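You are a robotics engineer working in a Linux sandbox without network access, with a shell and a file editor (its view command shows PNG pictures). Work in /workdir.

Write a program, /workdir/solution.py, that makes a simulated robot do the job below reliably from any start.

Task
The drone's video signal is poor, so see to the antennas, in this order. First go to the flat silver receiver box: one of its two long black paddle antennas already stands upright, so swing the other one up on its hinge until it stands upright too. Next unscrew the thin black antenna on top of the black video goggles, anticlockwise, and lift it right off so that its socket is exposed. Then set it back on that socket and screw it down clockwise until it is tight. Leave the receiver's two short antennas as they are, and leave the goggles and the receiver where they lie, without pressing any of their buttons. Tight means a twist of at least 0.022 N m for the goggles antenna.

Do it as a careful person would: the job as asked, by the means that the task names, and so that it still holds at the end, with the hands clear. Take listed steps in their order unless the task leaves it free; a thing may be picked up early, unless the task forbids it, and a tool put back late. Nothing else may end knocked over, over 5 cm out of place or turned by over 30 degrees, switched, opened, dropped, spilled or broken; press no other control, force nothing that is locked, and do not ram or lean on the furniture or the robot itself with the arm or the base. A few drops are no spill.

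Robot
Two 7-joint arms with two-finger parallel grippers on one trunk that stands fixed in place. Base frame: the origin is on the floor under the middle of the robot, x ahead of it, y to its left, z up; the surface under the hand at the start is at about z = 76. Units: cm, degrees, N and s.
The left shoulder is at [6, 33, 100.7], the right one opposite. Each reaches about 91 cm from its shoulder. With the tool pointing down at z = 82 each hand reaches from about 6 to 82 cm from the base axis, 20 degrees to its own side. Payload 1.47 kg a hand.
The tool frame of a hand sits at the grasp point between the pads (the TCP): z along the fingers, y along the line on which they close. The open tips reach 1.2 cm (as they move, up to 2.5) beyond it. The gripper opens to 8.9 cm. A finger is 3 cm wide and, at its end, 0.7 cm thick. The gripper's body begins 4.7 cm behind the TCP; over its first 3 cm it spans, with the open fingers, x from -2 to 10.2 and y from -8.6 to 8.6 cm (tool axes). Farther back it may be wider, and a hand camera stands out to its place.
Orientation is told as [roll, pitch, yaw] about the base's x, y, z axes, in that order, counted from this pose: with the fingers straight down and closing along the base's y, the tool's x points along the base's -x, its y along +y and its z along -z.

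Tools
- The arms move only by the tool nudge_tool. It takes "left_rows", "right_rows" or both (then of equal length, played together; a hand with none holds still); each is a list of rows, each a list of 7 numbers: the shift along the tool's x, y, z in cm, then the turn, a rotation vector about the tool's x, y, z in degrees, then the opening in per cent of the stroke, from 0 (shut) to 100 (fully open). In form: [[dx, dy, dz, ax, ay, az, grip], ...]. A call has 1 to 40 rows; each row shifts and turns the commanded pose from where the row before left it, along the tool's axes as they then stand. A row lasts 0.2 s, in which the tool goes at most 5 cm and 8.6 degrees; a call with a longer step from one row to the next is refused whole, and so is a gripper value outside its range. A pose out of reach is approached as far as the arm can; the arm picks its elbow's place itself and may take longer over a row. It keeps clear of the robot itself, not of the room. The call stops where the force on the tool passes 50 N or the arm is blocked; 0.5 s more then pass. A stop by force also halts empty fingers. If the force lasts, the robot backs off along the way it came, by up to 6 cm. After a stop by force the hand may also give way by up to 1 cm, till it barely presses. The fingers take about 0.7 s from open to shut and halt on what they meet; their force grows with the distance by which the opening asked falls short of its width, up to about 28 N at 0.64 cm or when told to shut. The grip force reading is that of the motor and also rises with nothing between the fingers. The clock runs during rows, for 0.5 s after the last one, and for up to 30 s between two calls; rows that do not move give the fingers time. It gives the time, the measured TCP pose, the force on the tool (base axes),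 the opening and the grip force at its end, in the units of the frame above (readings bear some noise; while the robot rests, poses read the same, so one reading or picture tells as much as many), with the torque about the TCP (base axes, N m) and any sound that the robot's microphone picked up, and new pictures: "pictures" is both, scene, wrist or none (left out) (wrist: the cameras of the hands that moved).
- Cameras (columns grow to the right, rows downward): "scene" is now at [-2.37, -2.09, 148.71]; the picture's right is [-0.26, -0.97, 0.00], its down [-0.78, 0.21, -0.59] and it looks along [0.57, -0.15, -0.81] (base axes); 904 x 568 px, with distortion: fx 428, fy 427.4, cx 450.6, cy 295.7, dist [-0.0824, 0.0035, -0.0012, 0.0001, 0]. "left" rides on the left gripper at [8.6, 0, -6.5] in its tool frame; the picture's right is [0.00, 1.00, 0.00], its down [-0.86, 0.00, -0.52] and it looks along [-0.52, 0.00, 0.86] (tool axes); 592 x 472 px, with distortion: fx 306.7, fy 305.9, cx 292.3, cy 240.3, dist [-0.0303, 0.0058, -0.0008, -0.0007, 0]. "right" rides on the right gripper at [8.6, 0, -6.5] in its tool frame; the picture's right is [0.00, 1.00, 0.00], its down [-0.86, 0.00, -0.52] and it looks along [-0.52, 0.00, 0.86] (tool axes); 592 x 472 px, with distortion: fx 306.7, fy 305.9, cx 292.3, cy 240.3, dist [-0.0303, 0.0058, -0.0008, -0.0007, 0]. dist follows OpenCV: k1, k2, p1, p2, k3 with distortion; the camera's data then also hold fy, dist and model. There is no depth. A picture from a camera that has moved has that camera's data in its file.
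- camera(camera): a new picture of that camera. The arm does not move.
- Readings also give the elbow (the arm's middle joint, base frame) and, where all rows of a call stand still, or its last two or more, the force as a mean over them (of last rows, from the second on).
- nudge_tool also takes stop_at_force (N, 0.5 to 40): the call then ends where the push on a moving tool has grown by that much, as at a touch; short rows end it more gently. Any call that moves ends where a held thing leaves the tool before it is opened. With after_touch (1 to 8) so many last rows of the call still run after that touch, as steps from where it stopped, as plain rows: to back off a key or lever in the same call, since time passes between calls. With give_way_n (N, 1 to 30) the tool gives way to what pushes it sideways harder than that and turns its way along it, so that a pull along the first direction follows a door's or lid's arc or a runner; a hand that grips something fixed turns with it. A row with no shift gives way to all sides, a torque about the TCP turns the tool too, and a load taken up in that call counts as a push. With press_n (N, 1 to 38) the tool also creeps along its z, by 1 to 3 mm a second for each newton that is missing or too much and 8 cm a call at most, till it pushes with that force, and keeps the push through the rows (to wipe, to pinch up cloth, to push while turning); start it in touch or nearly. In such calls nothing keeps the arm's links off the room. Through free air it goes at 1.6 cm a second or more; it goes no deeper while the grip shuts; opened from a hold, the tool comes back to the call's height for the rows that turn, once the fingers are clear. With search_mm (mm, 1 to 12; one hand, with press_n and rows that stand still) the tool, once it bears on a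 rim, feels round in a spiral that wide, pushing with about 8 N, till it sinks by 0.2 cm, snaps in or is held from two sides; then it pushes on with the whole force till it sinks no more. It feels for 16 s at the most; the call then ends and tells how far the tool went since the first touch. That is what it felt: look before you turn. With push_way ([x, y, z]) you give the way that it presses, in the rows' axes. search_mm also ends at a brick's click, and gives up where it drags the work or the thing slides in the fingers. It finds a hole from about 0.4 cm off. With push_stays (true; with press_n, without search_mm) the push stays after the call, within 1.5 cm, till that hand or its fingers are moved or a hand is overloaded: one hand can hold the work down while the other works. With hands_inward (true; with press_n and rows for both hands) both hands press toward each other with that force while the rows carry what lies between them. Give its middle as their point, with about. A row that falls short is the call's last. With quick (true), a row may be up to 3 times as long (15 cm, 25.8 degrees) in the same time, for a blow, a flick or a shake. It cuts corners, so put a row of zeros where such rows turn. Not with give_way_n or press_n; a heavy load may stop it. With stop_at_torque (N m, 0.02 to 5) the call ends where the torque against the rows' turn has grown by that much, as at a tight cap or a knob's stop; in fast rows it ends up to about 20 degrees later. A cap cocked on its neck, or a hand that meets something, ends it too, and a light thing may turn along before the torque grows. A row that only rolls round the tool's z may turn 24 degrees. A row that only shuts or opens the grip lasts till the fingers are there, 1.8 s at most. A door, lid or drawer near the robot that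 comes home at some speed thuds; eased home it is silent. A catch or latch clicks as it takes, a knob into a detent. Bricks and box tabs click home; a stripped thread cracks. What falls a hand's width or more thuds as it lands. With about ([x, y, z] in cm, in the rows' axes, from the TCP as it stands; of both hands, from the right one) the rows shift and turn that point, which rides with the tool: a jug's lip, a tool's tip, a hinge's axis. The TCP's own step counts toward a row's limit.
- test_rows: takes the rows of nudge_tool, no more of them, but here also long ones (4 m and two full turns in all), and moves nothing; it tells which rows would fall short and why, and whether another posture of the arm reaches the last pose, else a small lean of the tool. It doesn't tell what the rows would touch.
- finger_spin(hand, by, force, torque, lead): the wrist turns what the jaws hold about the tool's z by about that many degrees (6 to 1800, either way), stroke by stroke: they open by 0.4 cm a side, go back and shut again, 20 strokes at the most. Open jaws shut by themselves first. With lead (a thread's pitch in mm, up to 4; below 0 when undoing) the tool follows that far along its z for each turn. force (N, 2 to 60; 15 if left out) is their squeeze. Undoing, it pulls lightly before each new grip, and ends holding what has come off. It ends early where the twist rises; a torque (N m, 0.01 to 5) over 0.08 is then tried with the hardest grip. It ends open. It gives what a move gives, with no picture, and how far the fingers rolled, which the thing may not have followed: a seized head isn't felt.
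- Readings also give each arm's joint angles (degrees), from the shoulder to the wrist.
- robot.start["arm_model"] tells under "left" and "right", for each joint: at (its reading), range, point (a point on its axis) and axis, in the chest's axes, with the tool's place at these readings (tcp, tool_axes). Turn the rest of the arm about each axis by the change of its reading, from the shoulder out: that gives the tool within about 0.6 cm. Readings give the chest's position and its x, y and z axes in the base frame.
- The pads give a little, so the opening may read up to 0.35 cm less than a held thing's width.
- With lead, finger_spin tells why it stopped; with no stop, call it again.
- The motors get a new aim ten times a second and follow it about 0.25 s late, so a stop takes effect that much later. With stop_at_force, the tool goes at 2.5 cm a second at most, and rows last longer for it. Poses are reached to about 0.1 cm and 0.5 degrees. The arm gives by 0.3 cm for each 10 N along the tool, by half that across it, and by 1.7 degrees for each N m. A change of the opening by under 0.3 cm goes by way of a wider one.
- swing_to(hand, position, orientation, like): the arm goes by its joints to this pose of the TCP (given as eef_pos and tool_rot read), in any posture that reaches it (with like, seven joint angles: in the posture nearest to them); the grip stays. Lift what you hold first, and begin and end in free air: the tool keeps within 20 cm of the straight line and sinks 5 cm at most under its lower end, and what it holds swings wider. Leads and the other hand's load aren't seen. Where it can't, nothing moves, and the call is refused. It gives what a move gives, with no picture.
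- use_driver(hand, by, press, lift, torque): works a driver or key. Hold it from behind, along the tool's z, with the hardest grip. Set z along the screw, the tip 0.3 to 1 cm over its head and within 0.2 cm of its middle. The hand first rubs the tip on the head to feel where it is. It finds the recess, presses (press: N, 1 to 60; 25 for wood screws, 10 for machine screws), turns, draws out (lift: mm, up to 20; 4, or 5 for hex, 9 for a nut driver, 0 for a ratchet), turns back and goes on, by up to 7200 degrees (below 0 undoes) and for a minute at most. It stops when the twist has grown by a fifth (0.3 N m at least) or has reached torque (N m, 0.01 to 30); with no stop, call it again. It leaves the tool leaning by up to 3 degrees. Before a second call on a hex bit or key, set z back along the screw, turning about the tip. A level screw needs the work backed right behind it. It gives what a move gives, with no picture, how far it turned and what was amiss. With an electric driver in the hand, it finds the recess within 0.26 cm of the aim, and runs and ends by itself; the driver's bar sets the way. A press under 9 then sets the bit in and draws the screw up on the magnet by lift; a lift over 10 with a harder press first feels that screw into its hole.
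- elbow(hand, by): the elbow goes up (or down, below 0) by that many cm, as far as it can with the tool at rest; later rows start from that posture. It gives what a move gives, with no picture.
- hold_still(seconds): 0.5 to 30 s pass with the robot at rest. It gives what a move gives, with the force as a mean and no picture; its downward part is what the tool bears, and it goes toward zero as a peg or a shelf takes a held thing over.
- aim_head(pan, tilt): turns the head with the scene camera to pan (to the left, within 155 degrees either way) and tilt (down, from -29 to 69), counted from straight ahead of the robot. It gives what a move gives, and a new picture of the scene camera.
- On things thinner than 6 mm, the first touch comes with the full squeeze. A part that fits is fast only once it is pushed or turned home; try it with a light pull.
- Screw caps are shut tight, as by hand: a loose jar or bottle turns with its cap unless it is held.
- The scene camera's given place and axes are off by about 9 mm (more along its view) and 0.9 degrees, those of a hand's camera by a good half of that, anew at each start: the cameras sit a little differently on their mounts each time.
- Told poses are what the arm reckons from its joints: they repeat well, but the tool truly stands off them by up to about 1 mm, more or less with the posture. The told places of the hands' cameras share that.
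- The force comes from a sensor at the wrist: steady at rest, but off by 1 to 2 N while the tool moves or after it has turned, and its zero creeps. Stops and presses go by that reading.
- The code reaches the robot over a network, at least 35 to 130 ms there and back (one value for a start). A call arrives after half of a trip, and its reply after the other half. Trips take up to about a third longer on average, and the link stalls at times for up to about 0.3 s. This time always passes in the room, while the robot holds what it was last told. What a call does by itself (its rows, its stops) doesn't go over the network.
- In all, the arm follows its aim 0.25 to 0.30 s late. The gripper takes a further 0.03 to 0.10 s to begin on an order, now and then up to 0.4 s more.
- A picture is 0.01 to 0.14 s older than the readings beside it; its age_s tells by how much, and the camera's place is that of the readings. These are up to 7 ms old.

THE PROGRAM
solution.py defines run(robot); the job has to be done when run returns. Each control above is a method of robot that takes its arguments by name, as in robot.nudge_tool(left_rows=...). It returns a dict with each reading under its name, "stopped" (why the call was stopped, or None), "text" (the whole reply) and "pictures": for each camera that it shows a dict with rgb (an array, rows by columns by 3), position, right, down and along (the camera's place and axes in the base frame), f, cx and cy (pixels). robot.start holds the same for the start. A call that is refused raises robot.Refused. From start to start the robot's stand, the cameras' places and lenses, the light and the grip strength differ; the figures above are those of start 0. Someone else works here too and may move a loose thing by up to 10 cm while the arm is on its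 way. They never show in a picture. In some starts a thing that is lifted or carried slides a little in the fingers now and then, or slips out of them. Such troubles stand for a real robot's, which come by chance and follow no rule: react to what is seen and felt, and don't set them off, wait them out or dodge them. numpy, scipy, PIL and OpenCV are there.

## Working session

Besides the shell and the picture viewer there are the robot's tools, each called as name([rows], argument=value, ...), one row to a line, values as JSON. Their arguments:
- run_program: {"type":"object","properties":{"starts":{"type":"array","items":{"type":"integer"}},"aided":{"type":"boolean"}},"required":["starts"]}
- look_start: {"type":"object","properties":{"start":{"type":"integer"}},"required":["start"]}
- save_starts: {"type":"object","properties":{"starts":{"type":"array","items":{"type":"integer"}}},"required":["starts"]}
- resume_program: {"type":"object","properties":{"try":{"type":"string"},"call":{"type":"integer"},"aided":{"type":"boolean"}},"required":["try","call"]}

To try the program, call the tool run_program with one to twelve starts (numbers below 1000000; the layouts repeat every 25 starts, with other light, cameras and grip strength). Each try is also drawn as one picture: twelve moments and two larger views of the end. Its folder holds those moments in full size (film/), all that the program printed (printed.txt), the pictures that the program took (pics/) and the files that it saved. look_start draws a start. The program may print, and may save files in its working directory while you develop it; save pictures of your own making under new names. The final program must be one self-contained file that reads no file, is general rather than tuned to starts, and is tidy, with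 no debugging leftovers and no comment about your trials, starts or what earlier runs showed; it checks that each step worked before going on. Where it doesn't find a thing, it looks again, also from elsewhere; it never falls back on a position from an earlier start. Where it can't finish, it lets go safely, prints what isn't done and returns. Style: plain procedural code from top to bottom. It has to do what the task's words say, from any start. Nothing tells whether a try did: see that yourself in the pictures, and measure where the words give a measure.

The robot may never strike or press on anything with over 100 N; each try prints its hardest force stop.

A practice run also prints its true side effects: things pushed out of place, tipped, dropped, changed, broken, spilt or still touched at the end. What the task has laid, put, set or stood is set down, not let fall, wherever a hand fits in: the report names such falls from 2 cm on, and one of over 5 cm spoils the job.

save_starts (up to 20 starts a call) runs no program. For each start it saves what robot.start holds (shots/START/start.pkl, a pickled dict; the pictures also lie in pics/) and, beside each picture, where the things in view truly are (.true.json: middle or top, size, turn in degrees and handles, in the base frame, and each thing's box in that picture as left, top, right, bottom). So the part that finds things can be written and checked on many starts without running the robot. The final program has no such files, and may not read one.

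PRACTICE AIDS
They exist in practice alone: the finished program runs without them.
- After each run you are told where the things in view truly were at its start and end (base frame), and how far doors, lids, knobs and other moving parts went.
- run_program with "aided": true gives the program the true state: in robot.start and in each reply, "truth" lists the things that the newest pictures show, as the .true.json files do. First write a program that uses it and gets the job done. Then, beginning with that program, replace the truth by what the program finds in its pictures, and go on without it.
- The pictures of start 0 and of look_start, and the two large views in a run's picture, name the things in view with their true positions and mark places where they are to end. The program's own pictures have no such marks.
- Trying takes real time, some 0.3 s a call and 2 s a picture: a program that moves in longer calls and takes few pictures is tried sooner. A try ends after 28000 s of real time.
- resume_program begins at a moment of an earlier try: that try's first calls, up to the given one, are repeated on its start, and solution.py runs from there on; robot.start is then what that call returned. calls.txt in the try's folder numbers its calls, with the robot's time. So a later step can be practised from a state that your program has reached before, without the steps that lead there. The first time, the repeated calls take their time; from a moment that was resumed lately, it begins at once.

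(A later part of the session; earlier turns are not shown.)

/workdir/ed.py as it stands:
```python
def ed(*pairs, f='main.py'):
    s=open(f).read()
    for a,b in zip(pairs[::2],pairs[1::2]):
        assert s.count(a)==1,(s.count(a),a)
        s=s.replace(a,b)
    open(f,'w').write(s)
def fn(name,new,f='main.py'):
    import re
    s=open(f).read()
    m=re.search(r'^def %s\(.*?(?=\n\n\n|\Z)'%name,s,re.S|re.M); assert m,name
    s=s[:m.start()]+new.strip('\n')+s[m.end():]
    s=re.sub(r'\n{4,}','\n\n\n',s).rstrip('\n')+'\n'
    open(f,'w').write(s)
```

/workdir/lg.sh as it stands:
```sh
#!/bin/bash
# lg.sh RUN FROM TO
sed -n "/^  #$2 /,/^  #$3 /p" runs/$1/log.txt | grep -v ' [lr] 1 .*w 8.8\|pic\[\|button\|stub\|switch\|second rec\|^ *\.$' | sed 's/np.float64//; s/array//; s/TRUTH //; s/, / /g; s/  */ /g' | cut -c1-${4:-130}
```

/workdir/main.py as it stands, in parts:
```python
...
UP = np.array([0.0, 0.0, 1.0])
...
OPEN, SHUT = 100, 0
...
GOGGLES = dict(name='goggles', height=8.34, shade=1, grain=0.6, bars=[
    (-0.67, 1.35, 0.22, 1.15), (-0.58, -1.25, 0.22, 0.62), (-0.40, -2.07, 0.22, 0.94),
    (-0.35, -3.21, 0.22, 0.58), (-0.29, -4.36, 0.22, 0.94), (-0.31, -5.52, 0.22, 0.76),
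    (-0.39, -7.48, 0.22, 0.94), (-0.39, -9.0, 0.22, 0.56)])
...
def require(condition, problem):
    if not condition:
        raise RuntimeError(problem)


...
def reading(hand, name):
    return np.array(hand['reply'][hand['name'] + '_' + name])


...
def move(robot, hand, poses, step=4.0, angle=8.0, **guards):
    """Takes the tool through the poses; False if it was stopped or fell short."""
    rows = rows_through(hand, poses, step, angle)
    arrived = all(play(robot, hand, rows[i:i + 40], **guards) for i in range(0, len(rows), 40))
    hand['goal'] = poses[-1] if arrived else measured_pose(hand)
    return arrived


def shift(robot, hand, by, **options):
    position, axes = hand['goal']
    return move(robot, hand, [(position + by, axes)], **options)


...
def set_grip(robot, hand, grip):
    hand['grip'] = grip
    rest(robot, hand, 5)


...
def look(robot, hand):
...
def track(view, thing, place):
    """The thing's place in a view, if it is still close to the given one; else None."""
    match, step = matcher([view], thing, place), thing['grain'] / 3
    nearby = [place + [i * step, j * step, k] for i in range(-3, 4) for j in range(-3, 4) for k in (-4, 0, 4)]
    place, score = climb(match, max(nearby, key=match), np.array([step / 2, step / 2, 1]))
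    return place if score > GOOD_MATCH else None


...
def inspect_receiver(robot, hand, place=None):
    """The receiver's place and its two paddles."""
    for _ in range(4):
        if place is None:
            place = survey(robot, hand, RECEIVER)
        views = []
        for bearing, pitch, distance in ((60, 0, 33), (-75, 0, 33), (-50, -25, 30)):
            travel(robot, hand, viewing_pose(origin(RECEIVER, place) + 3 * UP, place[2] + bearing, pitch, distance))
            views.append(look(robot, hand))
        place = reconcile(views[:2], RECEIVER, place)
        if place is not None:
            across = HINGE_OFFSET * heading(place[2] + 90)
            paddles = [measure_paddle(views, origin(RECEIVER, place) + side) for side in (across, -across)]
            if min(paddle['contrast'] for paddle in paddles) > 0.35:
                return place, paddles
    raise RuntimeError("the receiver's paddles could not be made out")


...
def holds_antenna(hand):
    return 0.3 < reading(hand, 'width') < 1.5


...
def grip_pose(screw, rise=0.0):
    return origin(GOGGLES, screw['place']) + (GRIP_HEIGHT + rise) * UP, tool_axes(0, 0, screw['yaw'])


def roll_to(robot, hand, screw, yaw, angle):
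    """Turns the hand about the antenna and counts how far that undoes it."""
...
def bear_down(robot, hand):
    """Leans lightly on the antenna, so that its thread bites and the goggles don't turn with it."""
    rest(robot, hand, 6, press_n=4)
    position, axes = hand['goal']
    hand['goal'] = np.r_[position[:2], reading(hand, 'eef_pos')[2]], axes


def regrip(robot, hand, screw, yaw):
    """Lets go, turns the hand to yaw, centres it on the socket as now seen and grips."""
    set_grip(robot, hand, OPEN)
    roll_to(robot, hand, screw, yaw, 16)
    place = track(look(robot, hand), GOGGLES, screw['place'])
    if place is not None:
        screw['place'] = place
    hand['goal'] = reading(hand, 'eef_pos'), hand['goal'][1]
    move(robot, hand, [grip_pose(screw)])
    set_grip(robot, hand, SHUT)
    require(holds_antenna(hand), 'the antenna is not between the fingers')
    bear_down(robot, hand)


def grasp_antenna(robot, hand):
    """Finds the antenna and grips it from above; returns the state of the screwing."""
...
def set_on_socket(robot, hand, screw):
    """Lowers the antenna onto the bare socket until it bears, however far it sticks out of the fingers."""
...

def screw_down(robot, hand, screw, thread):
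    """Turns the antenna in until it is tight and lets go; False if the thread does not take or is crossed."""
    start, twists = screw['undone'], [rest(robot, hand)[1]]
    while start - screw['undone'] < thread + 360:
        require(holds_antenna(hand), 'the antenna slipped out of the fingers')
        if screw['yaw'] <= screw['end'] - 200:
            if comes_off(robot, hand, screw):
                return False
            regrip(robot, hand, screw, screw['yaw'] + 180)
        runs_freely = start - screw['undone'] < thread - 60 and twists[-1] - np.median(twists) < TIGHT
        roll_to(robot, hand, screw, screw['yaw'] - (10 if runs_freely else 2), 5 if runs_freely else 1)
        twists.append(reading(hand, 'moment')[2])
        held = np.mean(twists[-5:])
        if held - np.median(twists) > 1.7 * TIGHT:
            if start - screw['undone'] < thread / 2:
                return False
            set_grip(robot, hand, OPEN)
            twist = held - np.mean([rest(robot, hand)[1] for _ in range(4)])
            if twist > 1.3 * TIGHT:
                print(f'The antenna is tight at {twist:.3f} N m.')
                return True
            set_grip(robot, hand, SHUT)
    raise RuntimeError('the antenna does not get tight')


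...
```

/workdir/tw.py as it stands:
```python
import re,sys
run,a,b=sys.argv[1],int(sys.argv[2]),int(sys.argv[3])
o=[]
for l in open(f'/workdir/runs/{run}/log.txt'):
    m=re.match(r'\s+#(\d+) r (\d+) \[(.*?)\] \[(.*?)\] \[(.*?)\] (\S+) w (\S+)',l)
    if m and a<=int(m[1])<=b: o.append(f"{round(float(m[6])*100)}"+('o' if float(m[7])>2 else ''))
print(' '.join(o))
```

```bash
cd /workdir && python3 tw.py 028_start953 122 290; grep -n 'TRUTH goggles antenna\|TRUTH video goggles\|^> comes_off\|^> unscrew\|^> screw_down\|^> set_on' runs/028_start953/log.txt | cut -c1-120 | sed 's/  */ /g'; ./lg.sh 028_start953 174 186
```

```text
-1 -1 -1 0 2 0 1 1 1 0 2 1 2 0 2 2 0 2 0 1 1 2 2 2 0 0 0 -1 -1 -1 3 1o -1o -1o -1o 0 0 -1 2 0 0 0 0 1 0 1 -1 -1 1 0 2 -1 1 0 0 -1 0 1 1o -2o -1o -1o -1 -2 0 0 1 -1 0 0 0 0 0 0 0 1 0 0 0 0 1 0 0 1 -1 0 -1 1 -1 0 1 0 1 0 -1 1 -1 0 2 0 0 0 1 -1 0 1 0 1 1 1 0 1 1 0 1 1 0 1 0 -1 0 1 -1 0 0 0 0 0 0 1 1 1 2 0 -1 -1 2 -1o -1o 0o 1o 1 -3 1 2 2 1 4 2 3 4 3 12 1o 0o 0o 0o 0o 0o 1o
6: TRUTH goggles antenna [59.1, -26.6, 88.5] -79.0 0 [84.5, 92.4]
108:> comes_off False
113: TRUTH video goggles [53.2, -32.2, 80.3] -79.0 0 [75.8, 84.8]
114: TRUTH goggles antenna [58.1, -26.3, 88.5] 50.0 0 [84.6, 92.4]
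132:> comes_off False
137: TRUTH video goggles [53.0, -31.9, 80.3] -81.0 0 [75.8, 84.8]
138: TRUTH goggles antenna [59.1, -26.9, 88.5] -132.0 0 [84.6, 92.5]
155:> comes_off False
160: TRUTH video goggles [53.1, -31.8, 80.3] -81.0 0 [75.8, 84.8]
161: TRUTH goggles antenna [58.7, -25.9, 88.6] -1.0 0 [84.6, 92.5]
182: TRUTH video goggles [52.7, -31.8, 80.3] -81.0 0 [75.8, 84.8]
183: TRUTH goggles antenna [58.8, -26.7, 89.4] -160.0 5 [85.4, 93.5]
192:> comes_off True
194:> unscrew 490.0
197: TRUTH goggles antenna [58.8, -26.7, 94.1] -160.0 5 [90.1, 98.1]
203:> set_on_socket None
233: TRUTH video goggles [52.1, -30.5, 80.8] -92.0 5 [75.4, 86.3]
234: TRUTH goggles antenna [58.2, -26.4, 89.6] 1.0 5 [85.6, 93.6]
243:> comes_off False
248: TRUTH video goggles [52.0, -30.8, 80.3] -94.0 0 [75.8, 84.8]
249: TRUTH goggles antenna [58.5, -26.3, 88.5] 6.0 0 [84.6, 92.5]
282:> comes_off False
287: TRUTH video goggles [51.9, -30.8, 80.3] -87.0 0 [75.8, 84.8]
288: TRUTH goggles antenna [58.3, -26.7, 88.5] -159.0 0 [84.6, 92.4]
373:> comes_off False
378: TRUTH video goggles [51.8, -30.8, 80.3] -87.0 0 [75.8, 84.8]
379: TRUTH goggles antenna [57.7, -25.7, 88.5] 23.0 0 [84.5, 92.4]
406:> screw_down True
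 #174 r 2 [58.43 -26.55 88.31] [-0.3 -0.3 170.4] [-0.6 -0.3 -0.1] 0.02 w 1.13 
 #175 r 2 [58.44 -26.58 88.3] [-0.3 -0.3 160.2] [-0.4 -0.6 0.2] -0.01 w 1.13 
 #176 r 2 [58.42 -26.58 88.3] [-0.3 -0.3 150.2] [-0.5 -0.3 0.2] 0.01 w 1.13 
 #177 r 2 [58.41 -26.58 88.3] [-0.2 -0.2 140.2] [-0.6 -0.9 0.2] 0.0 w 1.13 
 #178 r 2 [58.4 -26.58 88.3] [-0.3 -0.2 130.3] [-0.9 -0.2 0.3] 0.0 w 1.13 
 #179 r 1 [58.36 -26.58 88.53] [-0.4 0.0 130.4] [0.1 0.1 -3.8] -0.01 w 1.13 
 #180 r 3 [58.38 -26.56 88.59] [-0.4 0.0 130.4] [0.1 0.1 -3.8] 0.0 w 1.13 
 #181 r 3 [58.46 -26.57 88.29] [-0.3 -0.1 130.4] [0.4 -0.2 -2.0] 0.01 w 1.13 
> comes_off False
 #182 r 5 [58.41 -26.58 88.31] [-0.1 0.1 130.4] [0.0 0.0 0.0] 0.01 w 8.88 
 #183 r 12 [58.41 -26.59 88.29] [0.1 0.1 -49.6] [-1.8 0.8 3.0] -0.02 w 8.88 
 video goggles [51.9 -30.8 80.3] -87.0 0 [75.8 84.8]
 goggles antenna [58.3 -26.7 88.5] -159.0 0 [84.6 92.4]
> climb (([ 58.12 -26.17 1.88]) (0.9370065567363903))
```

```bash
cd /workdir && grep 'TRUTH goggles antenna' runs/025_start27/log.txt | sed 's/.*antenna//' | tr '\n' ';'; echo; ./lg.sh 028_start953 83 130 110 | grep -v climb
```

```text
 [54.1, -26.6, 88.5] -79.0 0 [84.5, 92.4]; [53.1, -26.3, 88.5] 48.0 0 [84.6, 92.4]; [54.1, -26.9, 88.5] -133.0 0 [84.6, 92.5]; [53.2, -26.2, 88.6] 46.0 0 [84.6, 92.5]; [54.0, -26.9, 89.7] -134.0 0 [85.8, 93.6]; [53.9, -26.9, 94.4] -134.0 0 [90.5, 98.4]; [50.9, -16.2, 108.0] -144.0 0 [104.1, 112.0]; [53.6, -26.9, 94.4] -134.0 0 [90.4, 98.3]; [50.8, -16.2, 108.0] -144.0 0 [104.1, 111.9]; [53.6, -26.9, 94.3] -134.0 0 [90.4, 98.3]; [53.3, -25.9, 88.5] 26.0 0 [84.6, 92.5]; [54.0, -27.0, 88.5] -155.0 0 [84.6, 92.4];
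 #83 r 24 [58.82 -26.62 88.45] [0.4 -0.3 -30.1] [-2.4 0.3 12.6] -0.01 w 1.08 
 #84 r 1 [58.66 -26.57 88.42] [0.4 0.0 -30.0] [2.0 1.1 1.4] -0.01 w 1.08 
 #85 r 3 [58.63 -26.57 88.42] [0.4 0.0 -30.0] [2.4 1.8 1.7] -0.01 w 1.08 
 #86 r 1 [58.6 -26.66 88.47] [0.3 0.2 -30.1] [0.0 0.6 -2.9] 0.0 w 1.08 
 #87 r 3 [58.67 -26.63 88.51] [0.4 0.1 -30.1] [-0.1 0.1 -2.4] -0.01 w 1.08 
 #88 r 5 [58.73 -26.62 88.42] [0.2 0.1 -30.0] [-0.1 -0.5 0.2] 0.01 w 1.08 stopped in row 5 (right hand): the f
> comes_off False
 #89 r 5 [58.61 -26.68 88.42] [0.2 0.1 -30.0] [0.0 -0.1 -0.1] 0.0 w 8.88 
 #90 r 12 [58.66 -26.68 88.46] [0.1 -0.1 149.9] [2.8 -1.3 -4.8] 0.0 w 8.88 
 video goggles [53.0 -31.9 80.3] -81.0 0 [75.8 84.8]
 goggles antenna [59.1 -26.9 88.5] -132.0 0 [84.6 92.5]
 #94 r 5 [58.69 -26.55 88.28] [0.0 -0.1 150.0] [3.3 -2.1 -3.6] -0.01 w 1.08 
 #95 r 6 [58.7 -26.54 88.28] [-0.1 0.1 150.0] [0.7 -3.2 3.9] 0.0 w 1.08 
 #96 r 24 [58.69 -26.51 88.31] [-0.1 -0.5 -30.1] [-5.1 0.0 13.5] -0.01 w 1.08 
 #97 r 1 [58.69 -26.51 88.31] [-0.1 -0.4 -30.1] [-0.3 -0.9 2.4] 0.01 w 1.08 
 #98 r 3 [58.69 -26.51 88.31] [-0.1 -0.4 -30.1] [-0.5 -1.2 2.5] 0.01 w 1.08 
 #99 r 1 [58.63 -26.51 88.34] [-0.1 -0.3 -30.1] [-0.1 -0.1 -2.9] -0.01 w 1.08 
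 #100 r 3 [58.63 -26.52 88.45] [-0.1 -0.4 -30.1] [-0.2 0.0 -2.9] -0.02 w 1.08 
 #101 r 5 [58.77 -26.48 88.32] [-0.2 -0.5 -30.1] [-0.6 0.6 7.3] -0.01 w 1.08 
> comes_off False
 #102 r 5 [58.77 -26.48 88.31] [-0.3 -0.3 -30.1] [0.0 0.0 0.1] 0.0 w 8.88 
 #103 r 12 [58.65 -26.56 87.86] [0.0 -0.2 149.6] [2.7 -1.0 -4.8] 0.02 w 8.88 
 video goggles [53.1 -31.8 80.3] -81.0 0 [75.8 84.8]
 goggles antenna [58.7 -25.9 88.6] -1.0 0 [84.6 92.5]
 #107 r 5 [58.73 -26.52 88.4] [1.4 0.5 149.9] [2.3 -3.0 -2.7] 0.0 w 1.2 
 #108 r 6 [58.83 -26.43 88.3] [1.5 0.8 150.0] [1.9 -1.5 3.0] 0.01 w 1.2 
 #109 r 24 [58.98 -26.19 88.35] [0.3 -0.6 -30.1] [-0.6 2.3 12.1] -0.04 w 1.13 
 #110 r 1 [58.8 -26.32 88.36] [-0.1 -0.2 -30.2] [1.1 0.6 1.4] -0.01 w 1.13 
 #111 r 3 [58.73 -26.44 88.36] [-0.2 -0.1 -30.2] [0.5 1.6 2.4] 0.0 w 1.13 
 #112 r 1 [58.71 -26.48 88.54] [-0.3 -0.1 -30.3] [-0.2 -0.5 -0.2] 0.0 w 1.13 
 #113 r 3 [58.72 -26.45 88.55] [-0.3 -0.2 -30.2] [-0.1 -0.3 0.0] 0.0 w 1.13 
 #114 r 1 [58.77 -26.49 89.18] [-0.3 -0.1 -30.2] [0.3 0.1 -0.1] 0.0 w 1.13 
 #115 r 3 [58.78 -26.49 89.16] [-0.3 -0.1 -30.2] [0.0 -0.2 -0.1] -0.01 w 1.13 
 #116 r 1 [58.78 -26.49 89.17] [-0.3 -0.1 -30.2] [0.0 -0.2 -0.3] 0.0 w 1.13 
 video goggles [52.7 -31.8 80.3] -81.0 0 [75.8 84.8]
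 goggles antenna [58.8 -26.7 89.4] -160.0 5 [85.4 93.5]
> socket_shows True
> comes_off True
 #118 r 10 [58.75 -26.48 93.89] [-0.3 -0.1 -30.2] [-0.1 0.1 -0.2] 0.0 w 1.13 
> unscrew 490.0
 #119 r 1 [58.75 -26.48 93.84] [-0.3 -0.1 -30.2] [-0.2 -0.3 -0.2] 0.0 w 1.13 
 goggles antenna [58.8 -26.7 94.1] -160.0 5 [90.1 98.1]
> socket_shows True
 #121 r 13 [58.41 -26.54 89.01] [-0.3 -0.1 -30.3] [0.5 0.1 0.0] 0.01 w 1.13 
 #122 r 17 [58.41 -26.57 88.22] [-0.3 -0.2 -30.3] [0.2 0.1 0.7] -0.01 w 1.13 stopped in row 12 (right hand): t
 #123 r 6 [58.42 -26.55 88.2] [-0.1 -0.3 -30.2] [0.6 0.5 2.8] -0.01 w 1.13 
> set_on_socket None
 #124 r 3 [58.46 -26.54 88.19] [-0.2 -0.2 -30.2] [-0.5 -0.1 3.4] -0.01 w 1.13 
 #125 r 2 [58.45 -26.55 88.19] [-0.1 0.1 -39.8] [-1.0 -0.2 3.0] 0.0 w 1.13 
 #126 r 2 [58.53 -26.6 88.31] [0.6 0.0 -49.8] [1.0 -0.9 3.9] 0.02 w 1.13 
 #127 r 2 [58.53 -26.63 88.31] [0.6 -0.2 -59.9] [1.0 -0.9 3.5] 0.0 w 1.13 
 #128 r 2 [58.55 -26.67 88.32] [0.8 -0.3 -69.9] [0.7 -1.6 3.9] 0.01 w 1.13 
 #129 r 2 [58.52 -26.76 88.32] [0.7 0.0 -79.9] [0.7 -1.7 4.1] 0.01 w 1.13 
 #130 r 2 [58.52 -26.76 88.32] [0.7 0.1 -90.0] [-0.2 -2.2 4.8] 0.01 w 1.13 
```

```bash
cd /workdir && python3 - <<'EOF'
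from ed import *
fn('regrip', '''
def regrip(robot, hand, screw, yaw):
    """Lets go, turns the hand to yaw clear of the antenna's tip, centres it on the socket as now seen and grips."""
    set_grip(robot, hand, OPEN)
    shift(robot, hand, UP)
    roll_to(robot, hand, screw, yaw, 16)
    place = track(look(robot, hand), GOGGLES, screw['place'])
    if place is not None:
        screw['place'] = place
    hand['goal'] = reading(hand, 'eef_pos'), hand['goal'][1]
    move(robot, hand, [grip_pose(screw)], step=0.3, stop_at_force=6)
    set_grip(robot, hand, SHUT)
    require(holds_antenna(hand), 'the antenna is not between the fingers')
    bear_down(robot, hand)
''')
ed('def screw_down(robot, hand, screw, thread):', 'def screw_down(robot, hand, screw, thread, stroke):',
   "        if screw['yaw'] <= screw['end'] - 200:\n", "        if screw['end'] - screw['yaw'] >= stroke:\n",
   "            regrip(robot, hand, screw, screw['yaw'] + 180)\n",
   "            regrip(robot, hand, screw, screw['end'] - (screw['end'] - screw['yaw']) % 180)\n            stroke = 200\n",
   """    for _ in range(4):
        set_on_socket(robot, hand, screw)
        if screw_down(robot, hand, screw, thread):
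""", """    for first_stroke in (40, 100, 200, 200):  # short at first: an antenna held askew swings the goggles round
        set_on_socket(robot, hand, screw)
        if screw_down(robot, hand, screw, thread, first_stroke):
""")
EOF
cat main.py dev.py > solution.py; cat sm.py
```

```text
import re,sys
for run in sys.argv[1:]:
    L=open(f'runs/{run}/log.txt').read().split('\n')
    last=None;out=[];on=False;tw=[];g=''
    for l in L:
        if 'grasp_antenna' in l: on=True
        m=re.match(r'\s+#(\d+) r (\d+) \[(.*?)\] \[(.*?)\] \[(.*?)\] (\S+) w (\S+)',l)
        if m:
            last=m
            if float(m[7])<2: tw.append(int(round(float(m[6])*100)))
        mg=re.search(r'TRUTH video goggles \[(.*?)\] (\S+) (\S+)',l)
        if mg: g=mg[2]+('' if mg[3]=='0' else 't'+mg[3])
        if not on: continue
        m2=re.search(r'TRUTH goggles antenna \[(.*?)\] (\S+) (\S+) \[(.*?)\]',l)
        if m2:
            z=float(last[3].split(',')[2]); f=float(m2[4].split(',')[0])
            out.append(f'#{last[1]} f{f}'+(f' d{z-f:.2f}' if float(last[7])<2 else '')+f' y{m2[2][:-2]}/{g}'+('' if m2[3]=='0' else f' TILT{m2[3]}'))
        if re.match('> (comes_off|unscrew|screw_down|set_on)',l): out.append(l[2:20].replace('comes_off ','off:').replace('False','F').replace('True','T').replace(' None',''))
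        if 'socket_shows False' in l: out.append('NOGOLD')
        if l and l[0] not in ' >': out.append(l[:100])
    print('==',run,' | '.join(out),tw[-14:])
```

run_program(starts=[953,15,17], aided=true)

```text
start 953: the program ran to its end; ended at 371 s after 265 calls; force stops 0; side effects: none; picture: runs/029_start953/film.png
truly, at the start (base frame, cm): first receiver paddle antenna middle [68.6, 26.1, 78.7], turned to 13.7 degrees (shut 14.0, open 90.0); video goggles middle [53.1, -32.3, 80.3], turned -79.0 degrees; goggles antenna middle [59.1, -26.6, 88.5], turned -79.0 degrees; goggles search button middle [58.4, -25.5, 84.3], slid to -0.0 (shut 0.0, open 0.1); goggles power button middle [59.1, -28.8, 84.2], slid to -0.0 (shut 0.0, open 0.1); goggles channel up button middle [59.4, -30.0, 84.2], slid to -0.0 (shut 0.0, open 0.1); goggles band up button middle [59.7, -31.1, 84.2], slid to -0.0 (shut 0.0, open 0.1); goggles menu button middle [59.9, -32.2, 84.2], slid to -0.0 (shut 0.0, open 0.1); first goggles side strap middle [39.6, -26.2, 77.7], its own corners [[45.1, -25.1, 79.5], [43.8, -25.2, 81.6], [35.7, -31.9, 76.3], [38.1, -31.9, 76.3]], 59% lying open; goggles top strap middle [42.6, -34.0, 80.2], its own corners [[44.8, -34.6, 84.3], [44.7, -32.2, 84.3], [39.7, -33.6, 76.3], [40.2, -35.9, 76.3]], 61% lying open; goggles band down button middle [60.3, -34.2, 84.2], slid to -0.0 (shut 0.0, open 0.1); goggles channel down button middle [60.6, -35.7, 84.2], slid to -0.0 (shut 0.0, open 0.1); front right motor middle [73.7, -27.3, 97.0], turned to -0.0 degrees (shut 0.0, open 360.0); camera power button middle [73.1, -7.7, 90.6], slid to -0.0 (shut 0.0, open 0.1); goggles head pad middle [37.7, -34.9, 76.3], turned -87.0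 degrees; camera record button middle [70.9, -2.3, 90.6], slid to -0.0 (shut 0.0, open 0.1)
truly, at the end (base frame, cm): first receiver paddle antenna middle [66.3, 19.7, 83.7], turned to 89.8 degrees (shut 14.0, open 90.0); video goggles middle [53.3, -31.9, 80.3], turned -79.0 degrees; goggles top strap middle [42.7, -33.7, 80.2], its own corners [[45.0, -34.3, 84.3], [44.9, -31.9, 84.3], [39.8, -33.4, 76.3], [40.3, -35.7, 76.3]], 60% lying open; goggles antenna middle [58.2, -26.0, 88.5], turned 45.0 degrees; first goggles side strap middle [39.7, -26.1, 77.7], its own corners [[45.3, -24.8, 79.5], [44.0, -24.8, 81.5], [35.7, -31.9, 76.3], [38.1, -31.8, 76.3]], 60% lying open; goggles head pad middle [37.8, -34.8, 76.3], turned -84.0 degrees; second goggles side strap middle [42.8, -42.0, 77.4], its own corners [[47.3, -42.4, 81.4], [48.7, -41.4, 79.8], [38.8, -37.5, 76.3], [36.5, -38.2, 76.3]], 75% lying open; front right motor middle [73.7, -27.3, 97.0], turned to -0.0 degrees (shut 0.0, open 360.0); front left motor middle [73.7, 18.7, 97.0], turned to -0.0 degrees (shut 0.0, open 360.0); first receiver stub antenna middle [61.7, 21.5, 77.2], turned to -0.0 degrees (shut 0.0, open 90.0); second receiver paddle antenna middle [67.7, 16.6, 83.9], turned to 90.0 degrees (shut 13.0, open 90.0); video receiver middle [60.9, 15.3, 77.0], turned -67.0 degrees; transmitter power button middle [73.2, -23.3, 81.7], slid to -0.0 (shut 0.0, open 0.1); transmitter bind button middle [73.6, -22.0, 81.7], slid to -0.0 (shut 0.0, open 0.1)
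truly, parts that move: first receiver paddle antenna turns from 14 (shut) to 90 (open) degrees: 13.7 at the start, 13.7 to 89.8 on the way, 89.8 at the end; goggles search button slides from 0 (shut) to 1 (open) mm: -0 at the start, -0 to -0 on the way, -0 at the end; goggles power button slides from 0 (shut) to 1 (open) mm: -0 at the start, -0 to -0 on the way, -0 at the end; goggles channel up button slides from 0 (shut) to 1 (open) mm: -0 at the start, -0 to -0 on the way, -0 at the end; goggles band up button slides from 0 (shut) to 1 (open) mm: -0 at the start, -0 to -0 on the way, -0 at the end; goggles menu button slides from 0 (shut) to 1 (open) mm: -0 at the start, -0 to -0 on the way, -0 at the end; goggles band down button slides from 0 (shut) to 1 (open) mm: -0 at the start, -0 to -0 on the way, -0 at the end; goggles channel down button slides from 0 (shut) to 1 (open) mm: -0 at the start, -0 to -0 on the way, -0 at the end
The antenna is tight at 0.037 N m.

start 15: the program ran to its end; ended at 382 s after 267 calls; force stops 0; side effects: none; picture: runs/029_start15/film.png
truly, at the start (base frame, cm): first receiver paddle antenna middle [68.6, 26.1, 78.7], turned to 13.7 degrees (shut 14.0, open 90.0); video goggles middle [53.1, -32.3, 80.3], turned -79.0 degrees; goggles antenna middle [59.1, -26.6, 88.5], turned -79.0 degrees; goggles search button middle [58.4, -25.5, 84.3], slid to -0.0 (shut 0.0, open 0.1); first goggles side strap middle [39.6, -26.2, 77.7], its own corners [[45.1, -25.1, 79.5], [43.8, -25.2, 81.6], [35.7, -31.9, 76.3], [38.1, -31.9, 76.3]], 59% lying open; goggles top strap middle [42.6, -34.0, 80.2], its own corners [[44.8, -34.6, 84.3], [44.7, -32.2, 84.3], [39.7, -33.6, 76.3], [40.2, -35.9, 76.3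]], 61% lying open; goggles band down button middle [60.3, -34.2, 84.2], slid to -0.0 (shut 0.0, open 0.1); camera record button middle [70.9, -2.3, 90.6], slid to -0.0 (shut 0.0, open 0.1); camera power button middle [73.1, -7.7, 90.6], slid to -0.0 (shut 0.0, open 0.1); goggles channel down button middle [60.6, -35.7, 84.2], slid to -0.0 (shut 0.0, open 0.1); action camera middle [73.1, -4.3, 90.1], turned -90.0 degrees; goggles head pad middle [37.7, -34.9, 76.3], turned -87.0 degrees; transmitter power button middle [73.2, -23.3, 81.7], slid to -0.0 (shut 0.0, open 0.1); transmitter bind button middle [73.6, -22.0, 81.7], slid to -0.0 (shut 0.0, open 0.1); transmitter beeper button middle [74.0, -20.7, 81.7], slid to -0.0 (shut 0.0, open 0.1); transmitter calibrate button middle [74.4, -19.3, 81.7], slid to -0.0 (shut 0.0, open 0.1)
truly, at the end (base frame, cm): first receiver paddle antenna middle [66.4, 19.8, 83.7], turned to 89.5 degrees (shut 14.0, open 90.0); video goggles middle [53.4, -31.8, 80.3], turned -79.0 degrees; goggles top strap middle [42.8, -33.5, 80.2], its own corners [[45.1, -34.1, 84.3], [45.0, -31.7, 84.3], [39.8, -33.3, 76.4], [40.4, -35.6, 76.4]], 63% lying open; goggles antenna middle [58.4, -26.0, 88.5], turned 46.0 degrees; first goggles side strap middle [39.7, -26.1, 77.7], its own corners [[45.4, -24.6, 79.5], [44.1, -24.6, 81.6], [35.7, -31.8, 76.3], [38.1, -31.7, 76.3]], 60% lying open; goggles head pad middle [37.9, -34.7, 76.4], turned -83.0 degrees; second goggles side strap middle [42.9, -41.9, 77.4], its own corners [[47.3, -42.2, 81.5], [48.7, -41.2, 79.8], [38.9, -37.5, 76.3], [36.6, -38.1, 76.3]], 75% lying open; front right motor middle [73.7, -27.3, 97.0], turned to -0.0 degrees (shut 0.0, open 360.0); front left motor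 middle [73.7, 18.7, 97.0], turned to -0.0 degrees (shut 0.0, open 360.0); first receiver stub antenna middle [61.7, 21.5, 77.2], turned to -0.0 degrees (shut 0.0, open 90.0); second receiver paddle antenna middle [67.7, 16.6, 83.9], turned to 90.0 degrees (shut 13.0, open 90.0); video receiver middle [60.9, 15.3, 77.0], turned -67.0 degrees; transmitter power button middle [73.2, -23.3, 81.7], slid to -0.0 (shut 0.0, open 0.1); transmitter bind button middle [73.6, -22.0, 81.7], slid to -0.0 (shut 0.0, open 0.1)
truly, parts that move: first receiver paddle antenna turns from 14 (shut) to 90 (open) degrees: 13.7 at the start, 13.7 to 89.5 on the way, 89.5 at the end; goggles search button slides from 0 (shut) to 1 (open) mm: -0 at the start, -0 to -0 on the way, -0 at the end; goggles band down button slides from 0 (shut) to 1 (open) mm: -0 at the start, -0 to -0 on the way, -0 at the end; camera record button slides from 0 (shut) to 1 (open) mm: -0 at the start, -0 to -0 on the way, -0 at the end; camera power button slides from 0 (shut) to 1 (open) mm: -0 at the start, -0 to -0 on the way, -0 at the end; goggles channel down button slides from 0 (shut) to 1 (open) mm: -0 at the start, -0 to -0 on the way, -0 at the end; transmitter power button slides from 0 (shut) to 1 (open) mm: -0 at the start, -0 to -0 on the way, -0 at the end; transmitter bind button slides from 0 (shut) to 1 (open) mm: -0 at the start, -0 to -0 on the way, -0 at the end
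The antenna is tight at 0.036 N m.

start 17: the program ran to its end; ended at 376 s after 271 calls; force stops 0; side effects: none; picture: runs/029_start17/film.png
truly, at the start (base frame, cm): first receiver paddle antenna middle [63.6, 26.1, 78.7], turned to 13.7 degrees (shut 14.0, open 90.0); video goggles middle [48.1, -32.3, 80.3], turned -79.0 degrees; goggles antenna middle [54.1, -26.6, 88.5], turned -79.0 degrees; goggles search button middle [53.4, -25.5, 84.3], slid to -0.0 (shut 0.0, open 0.1); goggles power button middle [54.1, -28.8, 84.2], slid to -0.0 (shut 0.0, open 0.1); goggles channel up button middle [54.4, -30.0, 84.2], slid to -0.0 (shut 0.0, open 0.1); goggles band up button middle [54.7, -31.1, 84.2], slid to -0.0 (shut 0.0, open 0.1); goggles menu button middle [54.9, -32.2, 84.2], slid to -0.0 (shut 0.0, open 0.1); front right motor middle [68.7, -27.3, 97.0], turned to -0.0 degrees (shut 0.0, open 360.0); goggles band down button middle [55.3, -34.2, 84.2], slid to -0.0 (shut 0.0, open 0.1); first goggles side strap middle [34.6, -26.2, 77.7], its own corners [[40.1, -25.1, 79.5], [38.8, -25.2, 81.6], [30.7, -31.9, 76.3], [33.1, -31.9, 76.3]], 59% lying open; camera power button middle [68.1, -7.7, 90.6], slid to -0.0 (shut 0.0, open 0.1); goggles top strap middle [37.6, -34.0, 80.2], its own corners [[39.8, -34.6, 84.3], [39.7, -32.2, 84.3], [34.7, -33.6, 76.3], [35.2, -35.9, 76.3]], 61% lying open; goggles channel down button middle [55.6, -35.7, 84.2], slid to -0.0 (shut 0.0, open 0.1); camera record button middle [65.9, -2.3, 90.6], slid to -0.0 (shut 0.0, open 0.1); action camera middle [68.1, -4.3, 90.1], turned -90.0 degrees
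truly, at the end (base frame, cm): first receiver paddle antenna middle [61.4, 19.8, 83.7], turned to 89.6 degrees (shut 14.0, open 90.0); video goggles middle [48.4, -32.1, 80.3], turned -81.0 degrees; goggles antenna middle [53.6, -26.4, 88.5], turned 44.0 degrees; goggles top strap middle [37.8, -33.6, 80.2], its own corners [[40.0, -34.2, 84.3], [40.0, -31.8, 84.3], [34.8, -33.3, 76.4], [35.4, -35.6, 76.4]], 63% lying open; goggles search button middle [53.9, -25.5, 84.3], slid to -0.0 (shut 0.0, open 0.1); first goggles side strap middle [34.8, -26.2, 77.7], its own corners [[40.6, -24.8, 79.5], [39.3, -24.7, 81.6], [30.7, -31.8, 76.3], [33.1, -31.8, 76.4]], 61% lying open; goggles head pad middle [32.8, -34.7, 76.4], turned -84.0 degrees; front right motor middle [68.7, -27.3, 97.0], turned to -0.0 degrees (shut 0.0, open 360.0); second goggles side strap middle [37.7, -42.0, 77.4], its own corners [[42.1, -42.4, 81.5], [43.5, -41.4, 79.8], [33.8, -37.5, 76.4], [31.5, -38.1, 76.3]], 75% lying open; front left motor middle [68.7, 18.7, 97.0], turned to -0.0 degrees (shut 0.0, open 360.0); second receiver paddle antenna middle [62.8, 16.7, 83.9], turned to 90.0 degrees (shut 13.0, open 90.0); first receiver stub antenna middle [56.8, 21.6, 77.2], turned to -0.0 degrees (shut 0.0, open 90.0); video receiver middle [56.0, 15.4, 77.0], turned -67.0 degrees; receiver power switch middle [52.8, 9.9, 77.1], slid to 0.0 (shut 0.0, open 0.7); transmitter power button middle [68.2, -23.3, 81.7], slid to -0.0 (shut 0.0, open 0.1); transmitter bind button middle [68.6, -22.0, 81.7], slid to -0.0 (shut 0.0, open 0.1)
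truly, parts that move: first receiver paddle antenna turns from 14 (shut) to 90 (open) degrees: 13.7 at the start, 13.7 to 89.6 on the way, 89.6 at the end; goggles search button slides from 0 (shut) to 1 (open) mm: -0 at the start, -0 to -0 on the way, -0 at the end; goggles power button slides from 0 (shut) to 1 (open) mm: -0 at the start, -0 to -0 on the way, -0 at the end; goggles channel up button slides from 0 (shut) to 1 (open) mm: -0 at the start, -0 to -0 on the way, -0 at the end; goggles band up button slides from 0 (shut) to 1 (open) mm: -0 at the start, -0 to -0 on the way, -0 at the end; goggles menu button slides from 0 (shut) to 1 (open) mm: -0 at the start, -0 to -0 on the way, -0 at the end; front right motor turns from 0 (shut) to 360 (open) degrees: -0 at the start, -0 to -0 on the way, -0 at the end; goggles band down button slides from 0 (shut) to 1 (open) mm: -0 at the start, -0 to -0 on the way, -0 at the end
The antenna is tight at 0.061 N m.
```

```bash
cd /workdir && python3 sm.py 029_start953 029_start15 029_start17; for r in 029_start953 029_start17; do grep -A1 ' r 6 ' runs/$r/log.txt | grep '^  #' | sed 's/, / /g; s/\[[^]]*\] \[\([^]]*\)\] \S* w.*/F[\1]/; s/  */ /g' | cut -c1-60 | paste - - ; echo; done
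```

```text
== 029_start953 off:F | #80 f84.6 y49/-78.0 | off:F | #92 f84.6 y-132/-78.0 | off:F | #104 f84.6 y47/-78.0 | #116 f85.7 d3.69 y-134/-78.0 | off:T | unscrew 490.0 | #119 f90.5 d3.66 y-134/-78.0 | set_on_socket | off:F | #135 f84.6 y-174/-78.0 | off:F | #162 f84.6 y25/-79.0 | off:F | #191 f84.6 y-154/-79.0 | The antenna is tight at 0.037 N m. | screw_down T [0, 1, 2, 1, 2, 2, 3, 2, 2, 3, 5, 4, 3, 5]
== 029_start15 off:F | #83 f84.6 y48/-79.0 | off:F | #95 f84.6 y-133/-80.0 | off:F | #107 f84.6 y46/-80.0 | #119 f85.7 d3.70 y-134/-80.0 | off:T | unscrew 488.0 | #122 f90.4 d3.76 y-134/-80.0 | set_on_socket | off:F | #138 f84.6 y-174/-79.0 | off:F | #165 f84.6 y26/-79.0 | off:F | #194 f84.6 y-155/-79.0 | The antenna is tight at 0.036 N m. | screw_down T [1, 2, -1, 2, 1, 3, 3, 3, 3, 3, 4, 4, 4, 4]
== 029_start17 off:F | #83 f84.6 y48/-79.0 | off:F | #95 f84.6 y-133/-79.0 | off:F | #107 f84.6 y47/-79.0 | #119 f85.8 d3.76 y-133/-78.0 | off:T | unscrew 490.0 | #122 f90.4 d3.72 y-133/-78.0 | set_on_socket | off:F | #138 f84.6 y-174/-79.0 | off:F | #167 f84.6 y26/-80.0 | off:F | #196 f84.6 y-154/-80.0 | The antenna is tight at 0.061 N m. | screw_down T [1, -1, 2, 0, 4, 2, 4, -1, 2, 1, 1, 8, 8, 10]
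 #49 r 6 [50.6 -15.81 108.05] F[1.8 -0.6 -2.2]	 #50 r 1 [50.6 -15.81 108.01] F[1.3 -0.5 -2.3]
 #52 r 6 [58.59 -26.97 95.31] F[1.0 -0.7 -1.9]	 #53 r 1 [58.58 -26.95 95.36] F[1.1 -0.6 -1.8]
 #72 r 6 [58.51 -26.81 88.34] F[-1.8 0.4 3.8]	 #84 r 6 [58.49 -26.67 88.35] F[-1.7 0.1 3.8]
 #85 r 24 [58.54 -26.7 88.4] F[-1.7 0.8 8.0]	 #96 r 6 [58.53 -26.58 88.33] F[-1.0 0.1 3.8]
 #97 r 24 [58.53 -26.61 88.36] F[-1.6 1.0 7.7]	 #108 r 6 [58.49 -26.54 88.28] F[-1.7 -0.2 3.9]
 #109 r 24 [58.57 -26.57 88.31] F[-1.6 0.8 7.8]	 #123 r 6 [58.5 -26.55 88.32] F[-1.6 -0.4 3.8]
 #139 r 6 [58.56 -26.47 88.35] F[-1.3 -0.4 4.1]	 #140 r 2 [58.56 -26.47 88.34] F[-1.2 -0.3 3.0]
 #166 r 6 [58.74 -26.41 88.3] F[-1.2 -0.2 3.7]	 #167 r 2 [58.75 -26.4 88.29] F[-1.0 -0.4 3.4]
 #195 r 6 [58.8 -26.38 88.3] F[-0.6 0.3 4.1]	 #196 r 2 [58.8 -26.37 88.29] F[-0.5 0.0 3.4]

 #1 r 6 [37.89 -29.98 107.99] F[0.1 0.2 -0.3]	 #2 r 0 [38.06 -29.98 108.02] F[-1.2 1.2 0.3]
 #52 r 6 [50.66 -15.79 107.95] F[-0.6 1.2 0.4]	 #53 r 1 [50.62 -15.83 107.95] F[-1.0 1.1 0.3]
 #55 r 6 [53.37 -27.04 95.37] F[-0.7 0.8 0.1]	 #56 r 1 [53.38 -27.0 95.39] F[-0.6 0.9 0.1]
 #75 r 6 [53.57 -26.84 88.31] F[-1.5 -0.5 4.2]	 #87 r 6 [53.6 -26.72 88.34] F[-1.6 -0.2 4.0]
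 #88 r 24 [53.63 -26.72 88.36] F[0.3 -2.4 2.9]	 #99 r 6 [53.66 -26.66 88.32] F[-1.6 0.0 3.9]
 #100 r 24 [53.78 -26.7 88.32] F[3.0 -2.7 2.3]	 #111 r 6 [53.72 -26.62 88.36] F[-1.4 -0.1 3.9]
 #112 r 24 [53.75 -26.65 88.37] F[1.4 -1.6 2.5]	 #126 r 6 [53.69 -26.73 88.39] F[-1.1 1.4 3.8]
 #142 r 6 [53.79 -26.74 88.36] F[-1.4 0.1 4.2]	 #143 r 2 [53.78 -26.75 88.36] F[-0.6 0.2 2.6]
 #171 r 6 [53.91 -26.94 88.33] F[-1.1 1.7 4.0]	 #172 r 2 [53.91 -26.94 88.33] F[-1.4 1.6 4.0]
 #200 r 6 [54.04 -26.88 88.28] F[-1.3 0.0 4.1]	 #201 r 2 [54.04 -26.88 88.27] F[-1.7 0.4 3.9]
```

```bash
cd /workdir && python3 - <<'EOF'
from ed import *
ed("held = np.mean(twists[-5:])", "held = np.mean(twists[-8:])")
EOF
cat > fault3.py <<'EOF'


# ---- injected fault: a crooked last grip
_rg = regrip; _cnt = [0]
def regrip(robot, hand, screw, yaw):
    _cnt[0] += 1
    return _rg(robot, hand, screw, yaw + ((49 if screw['place'][0] > 56 else 70) if _cnt[0] == 4 else 0))
EOF
cat main.py fault3.py dev.py > solution.py
```

```text
(no output)
```

run_program(starts=[953,17], aided=true)

```text
start 953: the program ran to its end; ended at 545 s after 423 calls; force stops 0; side effects: none; picture: runs/030_start953/film.png
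truly, at the start (base frame, cm): first receiver paddle antenna middle [68.6, 26.1, 78.7], turned to 13.7 degrees (shut 14.0, open 90.0); video goggles middle [53.1, -32.3, 80.3], turned -79.0 degrees; goggles antenna middle [59.1, -26.6, 88.5], turned -79.0 degrees; goggles search button middle [58.4, -25.5, 84.3], slid to -0.0 (shut 0.0, open 0.1); goggles power button middle [59.1, -28.8, 84.2], slid to -0.0 (shut 0.0, open 0.1); goggles channel up button middle [59.4, -30.0, 84.2], slid to -0.0 (shut 0.0, open 0.1); goggles band up button middle [59.7, -31.1, 84.2], slid to -0.0 (shut 0.0, open 0.1); goggles menu button middle [59.9, -32.2, 84.2], slid to -0.0 (shut 0.0, open 0.1); first goggles side strap middle [39.6, -26.2, 77.7], its own corners [[45.1, -25.1, 79.5], [43.8, -25.2, 81.6], [35.7, -31.9, 76.3], [38.1, -31.9, 76.3]], 59% lying open; goggles top strap middle [42.6, -34.0, 80.2], its own corners [[44.8, -34.6, 84.3], [44.7, -32.2, 84.3], [39.7, -33.6, 76.3], [40.2, -35.9, 76.3]], 61% lying open; goggles band down button middle [60.3, -34.2, 84.2], slid to -0.0 (shut 0.0, open 0.1); goggles channel down button middle [60.6, -35.7, 84.2], slid to -0.0 (shut 0.0, open 0.1); front right motor middle [73.7, -27.3, 97.0], turned to -0.0 degrees (shut 0.0, open 360.0); camera power button middle [73.1, -7.7, 90.6], slid to -0.0 (shut 0.0, open 0.1); goggles head pad middle [37.7, -34.9, 76.3], turned -87.0 degrees; camera record button middle [70.9, -2.3, 90.6], slid to -0.0 (shut 0.0, open 0.1)
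truly, at the end (base frame, cm): first receiver paddle antenna middle [66.4, 19.6, 83.7], turned to 88.8 degrees (shut 14.0, open 90.0); video goggles middle [53.1, -32.1, 80.3], turned -77.0 degrees; goggles top strap middle [43.4, -34.0, 80.0], its own corners [[44.9, -34.7, 84.3], [44.8, -32.3, 84.3], [40.5, -33.5, 76.3], [40.9, -35.9, 76.3]], 54% lying open; goggles antenna middle [58.8, -26.8, 88.5], turned -141.0 degrees; first goggles side strap middle [39.9, -26.0, 77.7], its own corners [[44.9, -25.2, 79.5], [43.7, -25.2, 81.6], [36.5, -31.8, 76.3], [38.9, -31.9, 76.3]], 64% lying open; goggles head pad middle [38.4, -34.8, 76.3], turned -88.0 degrees; second goggles side strap middle [43.1, -42.2, 77.4], its own corners [[47.5, -42.7, 81.5], [48.8, -41.7, 79.8], [39.2, -37.7, 76.3], [36.9, -38.1, 76.3]], 75% lying open; front right motor middle [73.7, -27.3, 97.0], turned to -0.0 degrees (shut 0.0, open 360.0); front left motor middle [73.7, 18.7, 97.0], turned to -0.0 degrees (shut 0.0, open 360.0); first receiver stub antenna middle [61.8, 21.3, 77.2], turned to -0.0 degrees (shut 0.0, open 90.0); second receiver paddle antenna middle [67.7, 16.4, 83.9], turned to 90.0 degrees (shut 13.0, open 90.0); video receiver middle [60.9, 15.2, 77.0], turned -68.0 degrees; transmitter power button middle [73.2, -23.3, 81.7], slid to -0.0 (shut 0.0, open 0.1); transmitter bind button middle [73.6, -22.0, 81.7], slid to -0.0 (shut 0.0, open 0.1)
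truly, parts that move: first receiver paddle antenna turns from 14 (shut) to 90 (open) degrees: 13.7 at the start, 13.7 to 88.8 on the way, 88.8 at the end; goggles search button slides from 0 (shut) to 1 (open) mm: -0 at the start, -0 to -0 on the way, -0 at the end; goggles power button slides from 0 (shut) to 1 (open) mm: -0 at the start, -0 to -0 on the way, -0 at the end; goggles channel up button slides from 0 (shut) to 1 (open) mm: -0 at the start, -0 to -0 on the way, -0 at the end; goggles band up button slides from 0 (shut) to 1 (open) mm: -0 at the start, -0 to -0 on the way, -0 at the end; goggles menu button slides from 0 (shut) to 1 (open) mm: -0 at the start, -0 to -0 on the way, -0 at the end; goggles band down button slides from 0 (shut) to 1 (open) mm: -0 at the start, -0 to -0 on the way, -0 at the end; goggles channel down button slides from 0 (shut) to 1 (open) mm: -0 at the start, -0 to -0 on the way, -0 at the end
The antenna is tight at 0.037 N m.

start 17: the program ran to its end; ended at 389 s after 266 calls; force stops 0; side effects: none; picture: runs/030_start17/film.png
truly, at the start (base frame, cm): first receiver paddle antenna middle [63.6, 26.1, 78.7], turned to 13.7 degrees (shut 14.0, open 90.0); video goggles middle [48.1, -32.3, 80.3], turned -79.0 degrees; goggles antenna middle [54.1, -26.6, 88.5], turned -79.0 degrees; goggles search button middle [53.4, -25.5, 84.3], slid to -0.0 (shut 0.0, open 0.1); goggles power button middle [54.1, -28.8, 84.2], slid to -0.0 (shut 0.0, open 0.1); goggles channel up button middle [54.4, -30.0, 84.2], slid to -0.0 (shut 0.0, open 0.1); goggles band up button middle [54.7, -31.1, 84.2], slid to -0.0 (shut 0.0, open 0.1); goggles menu button middle [54.9, -32.2, 84.2], slid to -0.0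 (shut 0.0, open 0.1); front right motor middle [68.7, -27.3, 97.0], turned to -0.0 degrees (shut 0.0, open 360.0); goggles band down button middle [55.3, -34.2, 84.2], slid to -0.0 (shut 0.0, open 0.1); first goggles side strap middle [34.6, -26.2, 77.7], its own corners [[40.1, -25.1, 79.5], [38.8, -25.2, 81.6], [30.7, -31.9, 76.3], [33.1, -31.9, 76.3]], 59% lying open; camera power button middle [68.1, -7.7, 90.6], slid to -0.0 (shut 0.0, open 0.1); goggles top strap middle [37.6, -34.0, 80.2], its own corners [[39.8, -34.6, 84.3], [39.7, -32.2, 84.3], [34.7, -33.6, 76.3], [35.2, -35.9, 76.3]], 61% lying open; goggles channel down button middle [55.6, -35.7, 84.2], slid to -0.0 (shut 0.0, open 0.1); camera record button middle [65.9, -2.3, 90.6], slid to -0.0 (shut 0.0, open 0.1); action camera middle [68.1, -4.3, 90.1], turned -90.0 degrees
truly, at the end (base frame, cm): first receiver paddle antenna middle [61.4, 19.9, 83.7], turned to 89.4 degrees (shut 14.0, open 90.0); video goggles middle [48.7, -32.7, 80.3], turned -74.0 degrees; goggles antenna middle [53.3, -26.3, 88.5], turned 27.0 degrees; goggles search button middle [53.3, -25.5, 84.3], slid to -0.0 (shut 0.0, open 0.1); goggles top strap middle [39.6, -35.1, 79.9], its own corners [[40.6, -35.8, 84.3], [40.3, -33.4, 84.3], [37.3, -34.6, 76.3], [37.2, -37.0, 76.3]], 45% lying open; goggles power button middle [54.4, -28.8, 84.2], slid to -0.0 (shut 0.0, open 0.1); goggles channel up button middle [54.7, -29.9, 84.2], slid to -0.0 (shut 0.0, open 0.1); goggles band down button middle [56.0, -34.1, 84.2], slid to -0.0 (shut 0.0, open 0.1); goggles channel down button middle [56.4, -35.5, 84.2], slid to -0.0 (shut 0.0, open 0.1); first goggles side strap middle [36.7, -26.9, 77.3], its own corners [[40.1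, -26.3, 79.5], [38.8, -26.4, 81.6], [33.7, -32.1, 76.3], [36.0, -32.6, 76.3]], 72% lying open; goggles head pad middle [35.0, -35.4, 76.3], turned -99.0 degrees; front right motor middle [68.7, -27.3, 97.0], turned to -0.0 degrees (shut 0.0, open 360.0); second goggles side strap middle [38.8, -42.7, 77.4], its own corners [[43.6, -43.7, 81.5], [44.9, -42.5, 79.8], [35.2, -38.3, 76.3], [32.9, -38.4, 76.3]], 75% lying open; front left motor middle [68.7, 18.7, 97.0], turned to -0.0 degrees (shut 0.0, open 360.0); second receiver paddle antenna middle [62.7, 16.7, 83.9], turned to 90.0 degrees (shut 13.0, open 90.0); first receiver stub antenna middle [56.7, 21.6, 77.2], turned to -0.0 degrees (shut 0.0, open 90.0)
truly, parts that move: first receiver paddle antenna turns from 14 (shut) to 90 (open) degrees: 13.7 at the start, 13.7 to 89.4 on the way, 89.4 at the end; goggles search button slides from 0 (shut) to 1 (open) mm: -0 at the start, -0 to -0 on the way, -0 at the end; goggles power button slides from 0 (shut) to 1 (open) mm: -0 at the start, -0 to -0 on the way, -0 at the end; goggles channel up button slides from 0 (shut) to 1 (open) mm: -0 at the start, -0 to -0 on the way, -0 at the end; goggles band up button slides from 0 (shut) to 1 (open) mm: -0 at the start, -0 to -0 on the way, -0 at the end; goggles menu button slides from 0 (shut) to 1 (open) mm: -0 at the start, -0 to -0 on the way, -0 at the end; front right motor turns from 0 (shut) to 360 (open) degrees: -0 at the start, -0 to -0 on the way, -0 at the end; goggles band down button slides from 0 (shut) to 1 (open) mm: -0 at the start, -0 to -0 on the way, -0 at the end
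The antenna is tight at 0.048 N m.
```

```bash
cd /workdir && cp main.py solution.py && python3 sm.py 030_start953 030_start17
```

```text
== 030_start953 off:F | #80 f84.6 y50/-79.0 | off:F | #92 f84.6 y-130/-79.0 | off:F | #104 f84.6 y47/-79.0 | #116 f85.8 d3.74 y-161/-76.0 TILT6 | off:T | unscrew 490.0 | #119 f90.2 d3.83 y-161/-76.0 TILT6 | set_on_socket | #135 f85.7 d3.79 y160/-75.0 TILT6 | off:T | screw_down F | #144 f87.1 d3.78 y-160/-75.0 TILT6 | off:T | unscrew 0.0 | #147 f90.3 d3.75 y-160/-75.0 TILT6 | set_on_socket | #169 f85.7 d3.81 y101/-75.0 TILT6 | off:T | screw_down F | #178 f87.1 d3.75 y-160/-75.0 TILT6 | off:T | unscrew 0.0 | #181 f90.4 d3.78 y-160/-75.0 TILT6 | set_on_socket | off:F | #217 f84.6 y7/-78.0 | off:F | #246 f84.6 y-161/-78.0 | off:F | #327 f84.6 y23/-78.0 | The antenna is tight at 0.037 N m. | screw_down T [-2, 2, 2, 0, 3, 0, 3, 1, 2, 3, 3, 4, 2, 12]
== 030_start17 off:F | #83 f84.6 y48/-79.0 | off:F | #95 f84.6 y-133/-79.0 | off:F | #107 f84.6 y46/-79.0 | off:F | #119 f84.5 y161/-71.0 TILT6 | off:F | #131 f84.5 y20/-71.0 TILT6 | #143 f85.7 d3.82 y-151/-70.0 TILT6 | off:T | unscrew 779.0 | #146 f90.3 d3.85 y-151/-70.0 TILT6 | set_on_socket | off:F | #164 f84.6 y179/-69.0 | off:F | #192 f84.6 y17/-69.0 | off:F | #221 f84.6 y-161/-69.0 | off:F | #251 f84.5 y28/-73.0 | The antenna is tight at 0.048 N m. | screw_down T [0, 1, 1, 3, 4, 3, 7, -2, -2, 2, 1, 1, 9, 10]
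```

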